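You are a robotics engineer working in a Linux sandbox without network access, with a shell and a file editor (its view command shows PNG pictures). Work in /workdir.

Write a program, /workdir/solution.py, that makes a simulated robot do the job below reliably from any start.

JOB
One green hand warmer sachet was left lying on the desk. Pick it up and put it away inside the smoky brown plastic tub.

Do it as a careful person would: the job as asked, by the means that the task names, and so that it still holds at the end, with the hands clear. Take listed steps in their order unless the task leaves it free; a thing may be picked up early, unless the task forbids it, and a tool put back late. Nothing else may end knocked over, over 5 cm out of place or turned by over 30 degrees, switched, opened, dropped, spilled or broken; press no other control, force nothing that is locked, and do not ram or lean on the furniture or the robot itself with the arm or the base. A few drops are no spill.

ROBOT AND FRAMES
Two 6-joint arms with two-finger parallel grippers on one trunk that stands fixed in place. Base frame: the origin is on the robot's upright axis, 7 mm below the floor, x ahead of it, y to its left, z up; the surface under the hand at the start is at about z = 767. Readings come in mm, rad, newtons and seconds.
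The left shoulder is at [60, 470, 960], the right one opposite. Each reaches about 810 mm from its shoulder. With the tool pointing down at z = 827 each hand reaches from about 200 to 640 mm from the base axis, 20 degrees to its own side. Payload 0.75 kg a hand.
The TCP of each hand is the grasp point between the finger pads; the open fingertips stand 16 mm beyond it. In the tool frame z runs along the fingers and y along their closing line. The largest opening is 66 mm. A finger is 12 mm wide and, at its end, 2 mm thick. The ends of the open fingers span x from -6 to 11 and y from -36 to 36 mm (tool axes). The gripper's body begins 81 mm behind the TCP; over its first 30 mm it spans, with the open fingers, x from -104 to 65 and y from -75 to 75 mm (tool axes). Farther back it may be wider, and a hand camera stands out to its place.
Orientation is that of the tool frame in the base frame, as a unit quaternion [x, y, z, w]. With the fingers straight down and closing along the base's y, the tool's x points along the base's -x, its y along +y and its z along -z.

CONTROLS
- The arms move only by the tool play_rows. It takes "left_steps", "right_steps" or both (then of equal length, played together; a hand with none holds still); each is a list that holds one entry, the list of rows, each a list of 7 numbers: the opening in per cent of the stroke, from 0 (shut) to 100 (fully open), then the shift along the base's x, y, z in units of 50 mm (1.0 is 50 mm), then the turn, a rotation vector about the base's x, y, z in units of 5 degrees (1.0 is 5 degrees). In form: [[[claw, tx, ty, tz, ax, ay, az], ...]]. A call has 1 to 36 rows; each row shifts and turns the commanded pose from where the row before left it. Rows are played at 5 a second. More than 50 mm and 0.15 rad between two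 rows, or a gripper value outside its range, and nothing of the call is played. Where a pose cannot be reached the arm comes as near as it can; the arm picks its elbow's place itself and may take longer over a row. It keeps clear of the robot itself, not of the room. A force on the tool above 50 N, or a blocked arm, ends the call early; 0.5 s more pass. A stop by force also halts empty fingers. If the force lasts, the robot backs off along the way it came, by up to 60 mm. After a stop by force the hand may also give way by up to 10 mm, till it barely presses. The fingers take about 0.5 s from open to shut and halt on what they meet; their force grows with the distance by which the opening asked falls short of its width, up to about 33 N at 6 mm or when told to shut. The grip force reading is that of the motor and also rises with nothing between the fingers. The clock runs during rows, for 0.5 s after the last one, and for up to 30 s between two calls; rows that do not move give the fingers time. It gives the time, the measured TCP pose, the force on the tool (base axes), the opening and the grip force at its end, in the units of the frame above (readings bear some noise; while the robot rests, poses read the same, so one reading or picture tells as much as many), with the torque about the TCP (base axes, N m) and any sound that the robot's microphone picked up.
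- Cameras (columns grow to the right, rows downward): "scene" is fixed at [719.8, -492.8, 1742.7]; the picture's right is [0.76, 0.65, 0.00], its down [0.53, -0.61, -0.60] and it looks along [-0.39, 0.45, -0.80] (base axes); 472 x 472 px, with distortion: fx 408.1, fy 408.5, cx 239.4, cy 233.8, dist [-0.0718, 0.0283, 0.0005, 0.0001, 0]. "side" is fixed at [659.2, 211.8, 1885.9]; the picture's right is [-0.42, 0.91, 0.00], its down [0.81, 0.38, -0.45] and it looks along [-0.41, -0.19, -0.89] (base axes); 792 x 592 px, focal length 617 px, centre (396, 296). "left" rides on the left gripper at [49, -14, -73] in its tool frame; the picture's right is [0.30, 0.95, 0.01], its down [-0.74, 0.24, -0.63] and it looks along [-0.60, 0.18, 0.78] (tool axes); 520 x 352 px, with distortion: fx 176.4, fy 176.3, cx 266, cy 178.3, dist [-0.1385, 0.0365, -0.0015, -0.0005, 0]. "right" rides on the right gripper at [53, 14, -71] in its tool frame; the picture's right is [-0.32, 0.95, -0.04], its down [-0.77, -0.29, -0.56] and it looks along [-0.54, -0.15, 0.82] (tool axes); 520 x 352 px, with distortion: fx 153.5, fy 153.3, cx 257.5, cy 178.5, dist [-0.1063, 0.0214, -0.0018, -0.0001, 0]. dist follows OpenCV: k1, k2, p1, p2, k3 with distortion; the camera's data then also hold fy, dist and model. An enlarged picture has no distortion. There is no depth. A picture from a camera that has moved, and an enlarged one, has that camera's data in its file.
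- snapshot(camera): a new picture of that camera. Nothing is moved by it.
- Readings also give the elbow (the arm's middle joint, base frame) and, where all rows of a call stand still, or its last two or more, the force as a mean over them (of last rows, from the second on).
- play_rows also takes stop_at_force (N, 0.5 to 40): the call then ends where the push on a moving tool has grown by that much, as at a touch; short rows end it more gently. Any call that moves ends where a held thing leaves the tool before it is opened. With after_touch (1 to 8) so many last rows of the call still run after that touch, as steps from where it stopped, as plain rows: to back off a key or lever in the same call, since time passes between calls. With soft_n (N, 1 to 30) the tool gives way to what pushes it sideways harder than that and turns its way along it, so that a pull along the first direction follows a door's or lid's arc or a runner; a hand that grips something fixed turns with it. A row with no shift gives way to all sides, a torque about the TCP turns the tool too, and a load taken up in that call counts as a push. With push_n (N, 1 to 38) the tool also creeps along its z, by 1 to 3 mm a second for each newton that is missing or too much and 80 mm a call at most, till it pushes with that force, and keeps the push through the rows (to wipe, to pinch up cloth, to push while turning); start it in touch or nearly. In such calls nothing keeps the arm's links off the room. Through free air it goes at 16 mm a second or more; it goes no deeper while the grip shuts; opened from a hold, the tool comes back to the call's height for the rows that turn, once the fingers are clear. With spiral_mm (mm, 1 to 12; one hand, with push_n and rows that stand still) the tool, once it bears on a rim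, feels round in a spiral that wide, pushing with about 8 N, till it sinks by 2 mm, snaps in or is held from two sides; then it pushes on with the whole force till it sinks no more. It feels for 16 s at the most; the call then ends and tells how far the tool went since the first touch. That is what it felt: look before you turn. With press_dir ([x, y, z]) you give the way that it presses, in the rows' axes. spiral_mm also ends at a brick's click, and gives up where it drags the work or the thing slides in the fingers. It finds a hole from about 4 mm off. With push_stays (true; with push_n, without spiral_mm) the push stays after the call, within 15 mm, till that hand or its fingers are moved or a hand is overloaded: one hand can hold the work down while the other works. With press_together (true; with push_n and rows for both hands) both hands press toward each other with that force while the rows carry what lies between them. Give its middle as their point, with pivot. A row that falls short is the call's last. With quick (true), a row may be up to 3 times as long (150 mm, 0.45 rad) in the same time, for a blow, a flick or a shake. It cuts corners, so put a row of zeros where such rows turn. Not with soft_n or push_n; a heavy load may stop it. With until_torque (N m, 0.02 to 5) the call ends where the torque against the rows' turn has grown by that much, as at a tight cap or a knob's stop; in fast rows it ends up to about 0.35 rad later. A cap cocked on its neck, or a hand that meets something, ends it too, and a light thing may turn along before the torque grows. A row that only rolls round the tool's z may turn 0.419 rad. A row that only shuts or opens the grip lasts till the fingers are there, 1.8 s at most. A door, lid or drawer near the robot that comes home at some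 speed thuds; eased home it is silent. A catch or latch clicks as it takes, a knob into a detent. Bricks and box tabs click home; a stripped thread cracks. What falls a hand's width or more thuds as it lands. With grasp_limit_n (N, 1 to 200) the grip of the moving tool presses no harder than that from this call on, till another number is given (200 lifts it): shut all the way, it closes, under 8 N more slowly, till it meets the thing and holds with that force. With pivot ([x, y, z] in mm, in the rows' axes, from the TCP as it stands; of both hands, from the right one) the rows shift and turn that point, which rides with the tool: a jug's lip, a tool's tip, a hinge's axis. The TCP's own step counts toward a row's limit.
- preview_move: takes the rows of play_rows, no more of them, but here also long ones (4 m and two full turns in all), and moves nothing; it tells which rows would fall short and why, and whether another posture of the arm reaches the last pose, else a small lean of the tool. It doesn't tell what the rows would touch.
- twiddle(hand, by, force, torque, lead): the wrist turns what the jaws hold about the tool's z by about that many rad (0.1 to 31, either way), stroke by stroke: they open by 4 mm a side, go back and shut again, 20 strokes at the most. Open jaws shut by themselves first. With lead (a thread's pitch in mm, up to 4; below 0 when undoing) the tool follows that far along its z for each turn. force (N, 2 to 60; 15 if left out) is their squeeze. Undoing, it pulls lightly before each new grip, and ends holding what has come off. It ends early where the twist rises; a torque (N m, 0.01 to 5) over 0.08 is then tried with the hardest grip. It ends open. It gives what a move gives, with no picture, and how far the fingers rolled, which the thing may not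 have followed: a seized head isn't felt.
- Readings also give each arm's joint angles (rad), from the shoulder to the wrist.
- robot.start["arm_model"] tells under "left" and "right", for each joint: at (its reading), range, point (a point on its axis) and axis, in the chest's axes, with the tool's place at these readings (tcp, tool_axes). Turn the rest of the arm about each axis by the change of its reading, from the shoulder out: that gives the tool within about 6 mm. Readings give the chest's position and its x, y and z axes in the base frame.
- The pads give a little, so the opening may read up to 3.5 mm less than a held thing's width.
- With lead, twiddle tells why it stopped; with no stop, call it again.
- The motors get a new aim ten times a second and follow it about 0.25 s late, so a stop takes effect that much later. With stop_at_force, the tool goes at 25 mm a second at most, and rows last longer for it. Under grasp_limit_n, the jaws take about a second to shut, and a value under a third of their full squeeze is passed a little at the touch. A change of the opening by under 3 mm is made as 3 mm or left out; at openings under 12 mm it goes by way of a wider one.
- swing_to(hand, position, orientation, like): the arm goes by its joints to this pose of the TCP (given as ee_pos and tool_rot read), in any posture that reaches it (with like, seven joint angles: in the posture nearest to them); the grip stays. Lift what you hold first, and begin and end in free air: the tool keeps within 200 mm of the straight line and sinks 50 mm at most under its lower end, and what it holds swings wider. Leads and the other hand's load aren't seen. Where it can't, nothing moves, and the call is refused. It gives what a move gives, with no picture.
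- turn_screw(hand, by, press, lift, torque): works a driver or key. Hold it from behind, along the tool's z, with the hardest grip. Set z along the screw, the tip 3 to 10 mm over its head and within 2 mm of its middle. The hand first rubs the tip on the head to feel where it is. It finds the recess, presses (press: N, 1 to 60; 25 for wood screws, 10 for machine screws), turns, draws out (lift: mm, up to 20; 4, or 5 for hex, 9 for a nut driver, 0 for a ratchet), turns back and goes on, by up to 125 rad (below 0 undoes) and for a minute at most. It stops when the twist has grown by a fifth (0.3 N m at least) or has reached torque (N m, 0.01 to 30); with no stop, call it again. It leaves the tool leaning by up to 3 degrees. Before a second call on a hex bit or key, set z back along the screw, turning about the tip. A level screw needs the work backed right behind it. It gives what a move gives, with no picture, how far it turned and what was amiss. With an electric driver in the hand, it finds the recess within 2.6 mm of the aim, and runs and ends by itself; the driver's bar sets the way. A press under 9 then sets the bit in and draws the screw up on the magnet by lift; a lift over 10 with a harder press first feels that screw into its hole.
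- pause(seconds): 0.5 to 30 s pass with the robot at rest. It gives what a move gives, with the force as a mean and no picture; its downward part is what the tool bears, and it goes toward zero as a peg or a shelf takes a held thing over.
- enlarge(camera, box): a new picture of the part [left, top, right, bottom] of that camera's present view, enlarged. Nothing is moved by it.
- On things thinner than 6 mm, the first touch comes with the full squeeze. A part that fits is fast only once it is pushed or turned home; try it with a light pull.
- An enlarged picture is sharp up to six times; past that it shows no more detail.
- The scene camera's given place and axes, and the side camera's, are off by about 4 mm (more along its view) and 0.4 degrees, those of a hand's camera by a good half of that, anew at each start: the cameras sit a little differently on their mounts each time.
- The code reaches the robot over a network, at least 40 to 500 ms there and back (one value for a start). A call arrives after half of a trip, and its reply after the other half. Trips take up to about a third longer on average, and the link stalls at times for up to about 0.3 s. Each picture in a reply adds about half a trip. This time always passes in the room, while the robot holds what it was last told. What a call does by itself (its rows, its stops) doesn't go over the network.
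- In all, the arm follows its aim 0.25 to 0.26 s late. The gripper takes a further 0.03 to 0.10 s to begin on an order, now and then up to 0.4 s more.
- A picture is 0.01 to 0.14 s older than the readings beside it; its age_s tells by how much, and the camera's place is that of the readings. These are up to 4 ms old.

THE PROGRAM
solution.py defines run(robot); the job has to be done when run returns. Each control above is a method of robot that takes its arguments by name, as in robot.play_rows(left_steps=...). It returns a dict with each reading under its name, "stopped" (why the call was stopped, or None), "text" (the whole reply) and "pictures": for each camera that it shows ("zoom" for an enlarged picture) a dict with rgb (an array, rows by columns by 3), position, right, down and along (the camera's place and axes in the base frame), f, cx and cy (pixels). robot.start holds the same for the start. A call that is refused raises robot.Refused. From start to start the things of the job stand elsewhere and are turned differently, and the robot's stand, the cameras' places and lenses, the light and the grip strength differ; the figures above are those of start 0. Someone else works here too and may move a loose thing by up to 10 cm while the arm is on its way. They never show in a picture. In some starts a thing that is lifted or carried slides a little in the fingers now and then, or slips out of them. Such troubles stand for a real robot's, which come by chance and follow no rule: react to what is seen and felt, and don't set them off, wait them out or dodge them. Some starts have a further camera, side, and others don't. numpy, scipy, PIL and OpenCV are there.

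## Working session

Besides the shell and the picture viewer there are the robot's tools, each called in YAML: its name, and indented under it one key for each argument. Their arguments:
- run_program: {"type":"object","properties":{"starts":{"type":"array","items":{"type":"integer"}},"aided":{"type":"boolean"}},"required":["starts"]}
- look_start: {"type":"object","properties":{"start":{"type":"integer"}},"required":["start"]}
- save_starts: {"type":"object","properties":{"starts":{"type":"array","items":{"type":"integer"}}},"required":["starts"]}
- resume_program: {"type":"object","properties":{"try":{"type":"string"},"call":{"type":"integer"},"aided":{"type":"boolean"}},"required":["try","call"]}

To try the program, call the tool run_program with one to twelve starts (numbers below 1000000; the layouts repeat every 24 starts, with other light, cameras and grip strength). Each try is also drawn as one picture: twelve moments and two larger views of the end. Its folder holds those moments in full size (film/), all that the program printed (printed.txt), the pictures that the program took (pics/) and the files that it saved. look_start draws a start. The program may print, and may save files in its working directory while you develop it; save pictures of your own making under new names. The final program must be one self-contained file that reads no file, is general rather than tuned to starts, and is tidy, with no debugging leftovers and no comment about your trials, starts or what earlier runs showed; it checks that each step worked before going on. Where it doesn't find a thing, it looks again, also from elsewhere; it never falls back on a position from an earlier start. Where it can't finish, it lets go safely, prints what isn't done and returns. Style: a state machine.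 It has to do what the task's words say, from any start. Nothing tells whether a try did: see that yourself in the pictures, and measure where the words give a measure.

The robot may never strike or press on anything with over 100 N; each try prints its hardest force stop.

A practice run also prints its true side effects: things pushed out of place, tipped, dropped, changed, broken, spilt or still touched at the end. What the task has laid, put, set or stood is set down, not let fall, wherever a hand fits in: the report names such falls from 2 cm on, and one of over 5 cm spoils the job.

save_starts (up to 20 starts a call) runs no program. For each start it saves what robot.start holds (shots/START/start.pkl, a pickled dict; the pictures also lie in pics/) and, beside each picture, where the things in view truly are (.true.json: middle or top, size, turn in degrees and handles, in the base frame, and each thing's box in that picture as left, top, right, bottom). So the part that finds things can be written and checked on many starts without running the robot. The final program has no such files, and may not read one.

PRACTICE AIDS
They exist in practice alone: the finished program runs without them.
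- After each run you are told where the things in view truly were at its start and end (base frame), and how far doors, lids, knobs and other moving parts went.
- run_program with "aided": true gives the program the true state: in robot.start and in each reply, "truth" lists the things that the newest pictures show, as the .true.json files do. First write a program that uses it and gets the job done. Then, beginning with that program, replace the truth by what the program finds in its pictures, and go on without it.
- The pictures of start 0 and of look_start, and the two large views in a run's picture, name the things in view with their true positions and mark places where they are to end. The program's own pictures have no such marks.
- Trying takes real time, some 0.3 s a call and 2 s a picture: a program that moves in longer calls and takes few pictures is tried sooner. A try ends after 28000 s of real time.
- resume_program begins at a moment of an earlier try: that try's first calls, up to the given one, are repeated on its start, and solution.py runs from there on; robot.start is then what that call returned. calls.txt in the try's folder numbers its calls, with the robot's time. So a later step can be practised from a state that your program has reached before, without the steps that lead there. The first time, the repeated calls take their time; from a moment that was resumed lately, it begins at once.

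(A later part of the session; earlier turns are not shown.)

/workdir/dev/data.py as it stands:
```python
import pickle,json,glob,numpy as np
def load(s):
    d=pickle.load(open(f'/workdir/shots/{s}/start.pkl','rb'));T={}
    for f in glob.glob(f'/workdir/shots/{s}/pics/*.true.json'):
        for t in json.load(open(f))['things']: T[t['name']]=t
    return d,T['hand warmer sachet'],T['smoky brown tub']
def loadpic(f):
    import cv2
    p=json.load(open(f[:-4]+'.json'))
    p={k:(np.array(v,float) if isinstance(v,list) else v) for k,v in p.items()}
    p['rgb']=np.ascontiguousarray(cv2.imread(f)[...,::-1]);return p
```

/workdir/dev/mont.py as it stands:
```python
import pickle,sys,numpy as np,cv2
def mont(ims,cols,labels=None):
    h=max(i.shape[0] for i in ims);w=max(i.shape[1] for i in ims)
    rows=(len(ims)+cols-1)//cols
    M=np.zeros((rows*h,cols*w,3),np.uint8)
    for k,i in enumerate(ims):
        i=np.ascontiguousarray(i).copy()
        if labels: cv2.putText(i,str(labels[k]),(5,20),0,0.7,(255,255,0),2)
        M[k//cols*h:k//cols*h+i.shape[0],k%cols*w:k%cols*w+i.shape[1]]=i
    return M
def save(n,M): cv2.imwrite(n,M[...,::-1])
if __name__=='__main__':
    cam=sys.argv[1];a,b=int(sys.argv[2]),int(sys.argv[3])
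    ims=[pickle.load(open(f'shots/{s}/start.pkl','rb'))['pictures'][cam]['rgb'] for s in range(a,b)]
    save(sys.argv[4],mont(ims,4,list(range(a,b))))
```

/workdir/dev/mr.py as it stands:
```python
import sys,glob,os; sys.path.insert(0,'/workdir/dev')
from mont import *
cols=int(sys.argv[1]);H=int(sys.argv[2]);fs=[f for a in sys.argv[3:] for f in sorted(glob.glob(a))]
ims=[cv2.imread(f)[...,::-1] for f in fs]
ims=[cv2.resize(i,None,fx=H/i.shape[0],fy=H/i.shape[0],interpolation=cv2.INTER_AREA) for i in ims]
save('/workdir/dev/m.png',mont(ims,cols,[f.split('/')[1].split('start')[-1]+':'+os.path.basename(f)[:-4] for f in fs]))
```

View /workdir/dev/m.png

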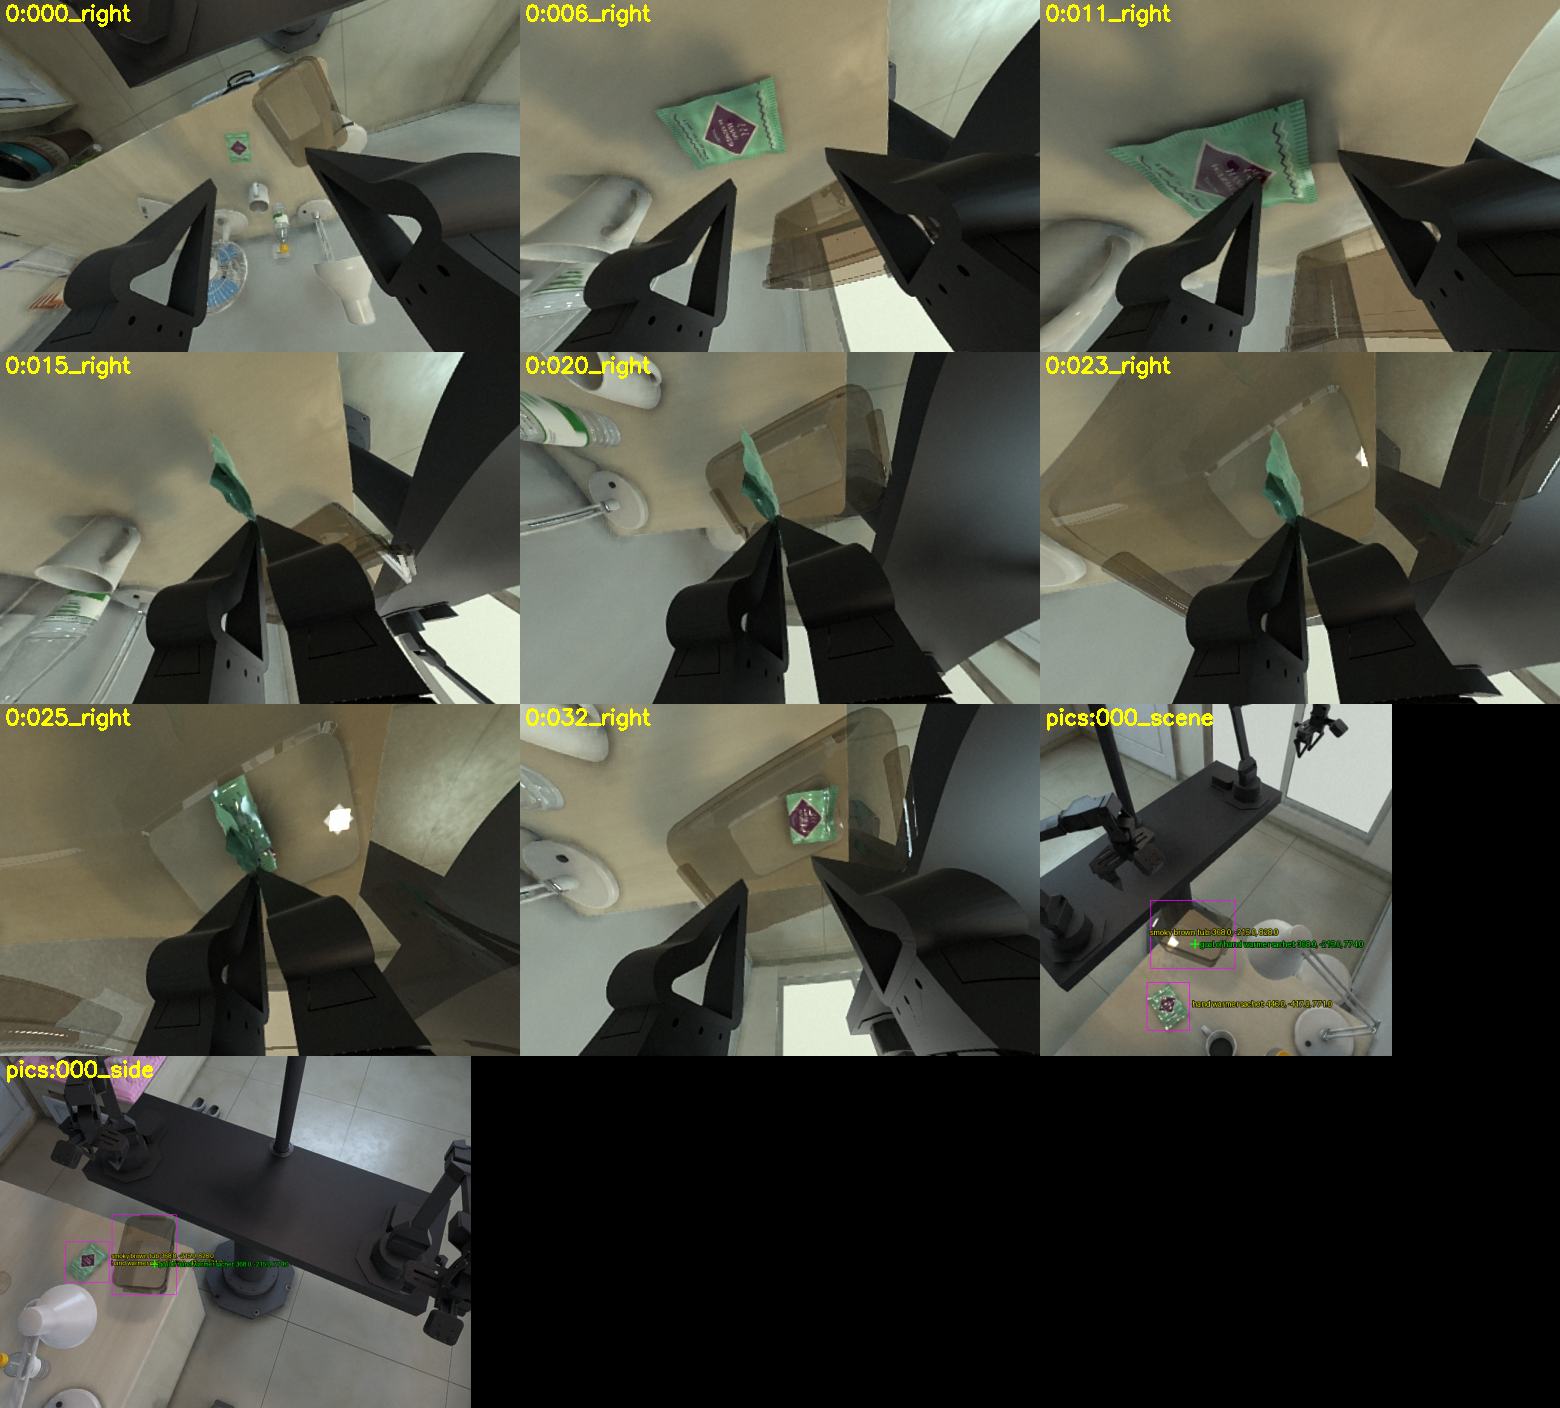

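```bash
cd /workdir && python - <<'E'
import sys; sys.path.insert(0,'dev')
from data import *
import collections
A=[];T=[]
for s in range(40):
    d,a,t=load(s);A.append(a['size']);T.append(t['size'])
print(np.min(A,0),np.max(A,0),np.min(T,0),np.max(T,0));print(a);print(t)
print(d.keys())
E
cat runs/009_start1/log.txt | cut -c1-200 | head -24; python dev/mr.py 4 264 'runs/009_start1/pics/0[0-2][1-9]_right.png' 'runs/009_start4/pics/0[0-2][1-9]_right.png'
```

```text
[ 82. 118.   7.] [ 82. 118.   7.] [254. 150. 122.] [254. 150. 122.]
{'name': 'hand warmer sachet', 'centre': [559.0, -177.0, 773.0], 'size': [82.0, 118.0, 7.0], 'yaw': 160.0, 'tilt': 0, 'foot_top_z': [769.0, 776.0]}
{'name': 'smoky brown tub', 'centre': [424.0, -4.0, 830.0], 'size': [254.0, 150.0, 122.0], 'yaw': 140.0, 'tilt': 0, 'foot_top_z': [769.0, 891.0], 'box': [153, 93, 270, 210]}
dict_keys(['stopped', 'text', 'time_s', 'left_ee_pos', 'left_tool_rot', 'left_force', 'left_wrist_torque', 'left_width', 'left_gripper_force', 'left_joint angles', 'left_elbow', 'right_ee_pos', 'right_tool_rot', 'right_force', 'right_wrist_torque', 'right_width', 'right_gripper_force', 'right_joint angles', 'right_elbow', 'chest position', 'chest axes', 'pictures', 'arm_model'])
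    10.3 [ 275.7  597.6 -194.3] -> [599.1, -124.7, 867.4] F [5.2, 3.7, 6.6] w 60.0 0.1  S [606.0, -99.0, 767.0] T [495.0, 87.0, 824.0]
    14.7 [ 11.9   5.  -70.8] -> [607.4, -119.8, 790.1] F [-17.0, -10.4, 3.9] w 60.0 0.1  S [580.0, -30.0, 767.0] T [495.0, 87.0, 824.0]
    15.9 [3.6 0.1 6.5] -> [611.0, -120.3, 791.4] F [-4.7, -2.6, 1.9] w 60.0 0.0  S [580.0, -30.0, 767.0] T [495.0, 87.0, 824.0]
    19.5 [-10.6  -7.1  72.5] -> [604.0, -126.1, 873.2] F [5.9, 3.9, 6.7] w 60.0 0.0  S [580.0, -30.0, 767.0] T [495.0, 87.0, 824.0]
    24.4 [-29.   49.6 -14.1] -> [574.7, -78.4, 859.7] F [5.8, 2.5, 6.7] w 60.0 0.0  S [580.0, -30.0, 767.0] T [495.0, 87.0, 824.0]
    28.8 [ 15.3  27.2 -64.2] -> [588.3, -54.3, 791.4] F [-14.2, -10.6, 5.7] w 60.0 0.1  S [580.0, -30.0, 767.0] T [495.0, 87.0, 824.0]
    30.1 [1.7 3.1 4.1] -> [590.1, -51.2, 794.1] F [-13.8, -10.8, 4.4] w 60.0 0.0  S [580.0, -30.0, 767.0] T [495.0, 87.0, 824.0]
    31.8 [0. 0. 0.] -> [590.5, -50.1, 781.9] F [-17.8, -13.3, 6.9] w 60.0 0.0  S [580.0, -30.0, 767.0] T [495.0, 87.0, 824.0]
    33.4 [0. 0. 0.] -> [593.7, -48.7, 781.1] F [-18.4, -12.9, 11.4] w 59.8 0.1  S [582.0, -29.0, 767.0] T [495.0, 87.0, 824.0]
    35.7 [0. 0. 0.] -> [597.2, -47.9, 782.2] F [-3.1, -3.1, 1.4] w 10.8 4.6 stopped in row 1 (right hand): the held thing left the tool; the commanded pose is now the measured one S [590.0, -33.0, 770
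    39.0 [0. 0. 0.] -> [601.9, -41.6, 782.2] F [-16.0, -10.4, 12.3] w 1.6 17.8  S [588.0, -32.0, 770.0] T [495.0, 87.0, 824.0]
    41.6 [  0.   0. 170.] -> [597.4, -45.8, 899.4] F [3.8, 2.7, -7.9] w 1.6 17.6  S [591.0, -42.0, 863.0] T [495.0, 87.0, 824.0]
    44.1 [-23.3   5.3  27.9] -> [580.1, -41.3, 933.7] F [27.9, 20.1, -1.5] w 1.6 17.7  S [573.0, -27.0, 898.0] T [495.0, 87.0, 824.0]
    46.4 [-6.9  1.9 43.8] -> [569.8, -35.4, 983.6] F [-3.8, -1.5, -6.3] w 1.6 17.1  S [560.0, -27.0, 947.0] T [495.0, 87.0, 824.0]
    48.7 [  4.3  -5.1 -56.3] -> [575.8, -44.9, 925.4] F [14.8, 11.0, -2.8] w 1.6 17.3  S [566.0, -31.0, 890.0] T [495.0, 87.0, 824.0]
    51.0 [-2.6  5.5 52.1] -> [571.3, -36.0, 989.1] F [2.8, 2.5, -1.1] w 1.6 17.2  S [564.0, -31.0, 950.0] T [495.0, 87.0, 824.0]
    53.3 [  2.8  -4.5 -61.8] -> [574.3, -43.3, 920.4] F [24.1, 16.7, 1.6] w 1.6 17.5  S [568.0, -29.0, 883.0] T [495.0, 87.0, 824.0]
    55.6 [-1.1  3.9 57.1] -> [572.9, -37.0, 983.1] F [-18.0, -12.4, -9.1] w 1.6 17.1  S [566.0, -33.0, 944.0] T [495.0, 87.0, 824.0]
    58.0 [  1.2  -3.5 -55.8] -> [574.8, -42.7, 923.1] F [14.8, 9.7, -0.3] w 1.4 17.5  S [558.0, -31.0, 894.0] T [495.0, 87.0, 824.0]
    60.3 [-1.6  3.3 54.4] -> [572.9, -36.7, 994.9] F [-29.0, -20.6, -9.3] w 1.6 17.1  S [562.0, -39.0, 961.0] T [495.0, 87.0, 824.0]
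    62.6 [  1.2  -3.8 -67.6] -> [574.7, -43.1, 919.7] F [15.4, 9.3, 3.5] w 1.6 16.5  S [555.0, -36.0, 890.0] T [495.0, 87.0, 824.0]
    64.9 [-1.5  3.7 57.8] -> [572.3, -37.1, 979.9] F [2.9, 2.7, 2.8] w 1.2 15.8  S [558.0, -42.0, 947.0] T [495.0, 87.0, 824.0]
    67.1 [  1.8  -3.4 -52.6] -> [575.4, -43.2, 922.0] F [18.4, 11.2, 3.0] w 1.6 17.5  S [557.0, -33.0, 893.0] T [495.0, 87.0, 824.0]
    69.4 [-2.2  3.8 55.5] -> [571.0, -36.8, 979.6] F [-22.0, -16.0, -8.9] w 1.2 16.4  S [559.0, -41.0, 944.0] T [495.0, 87.0, 824.0]
```

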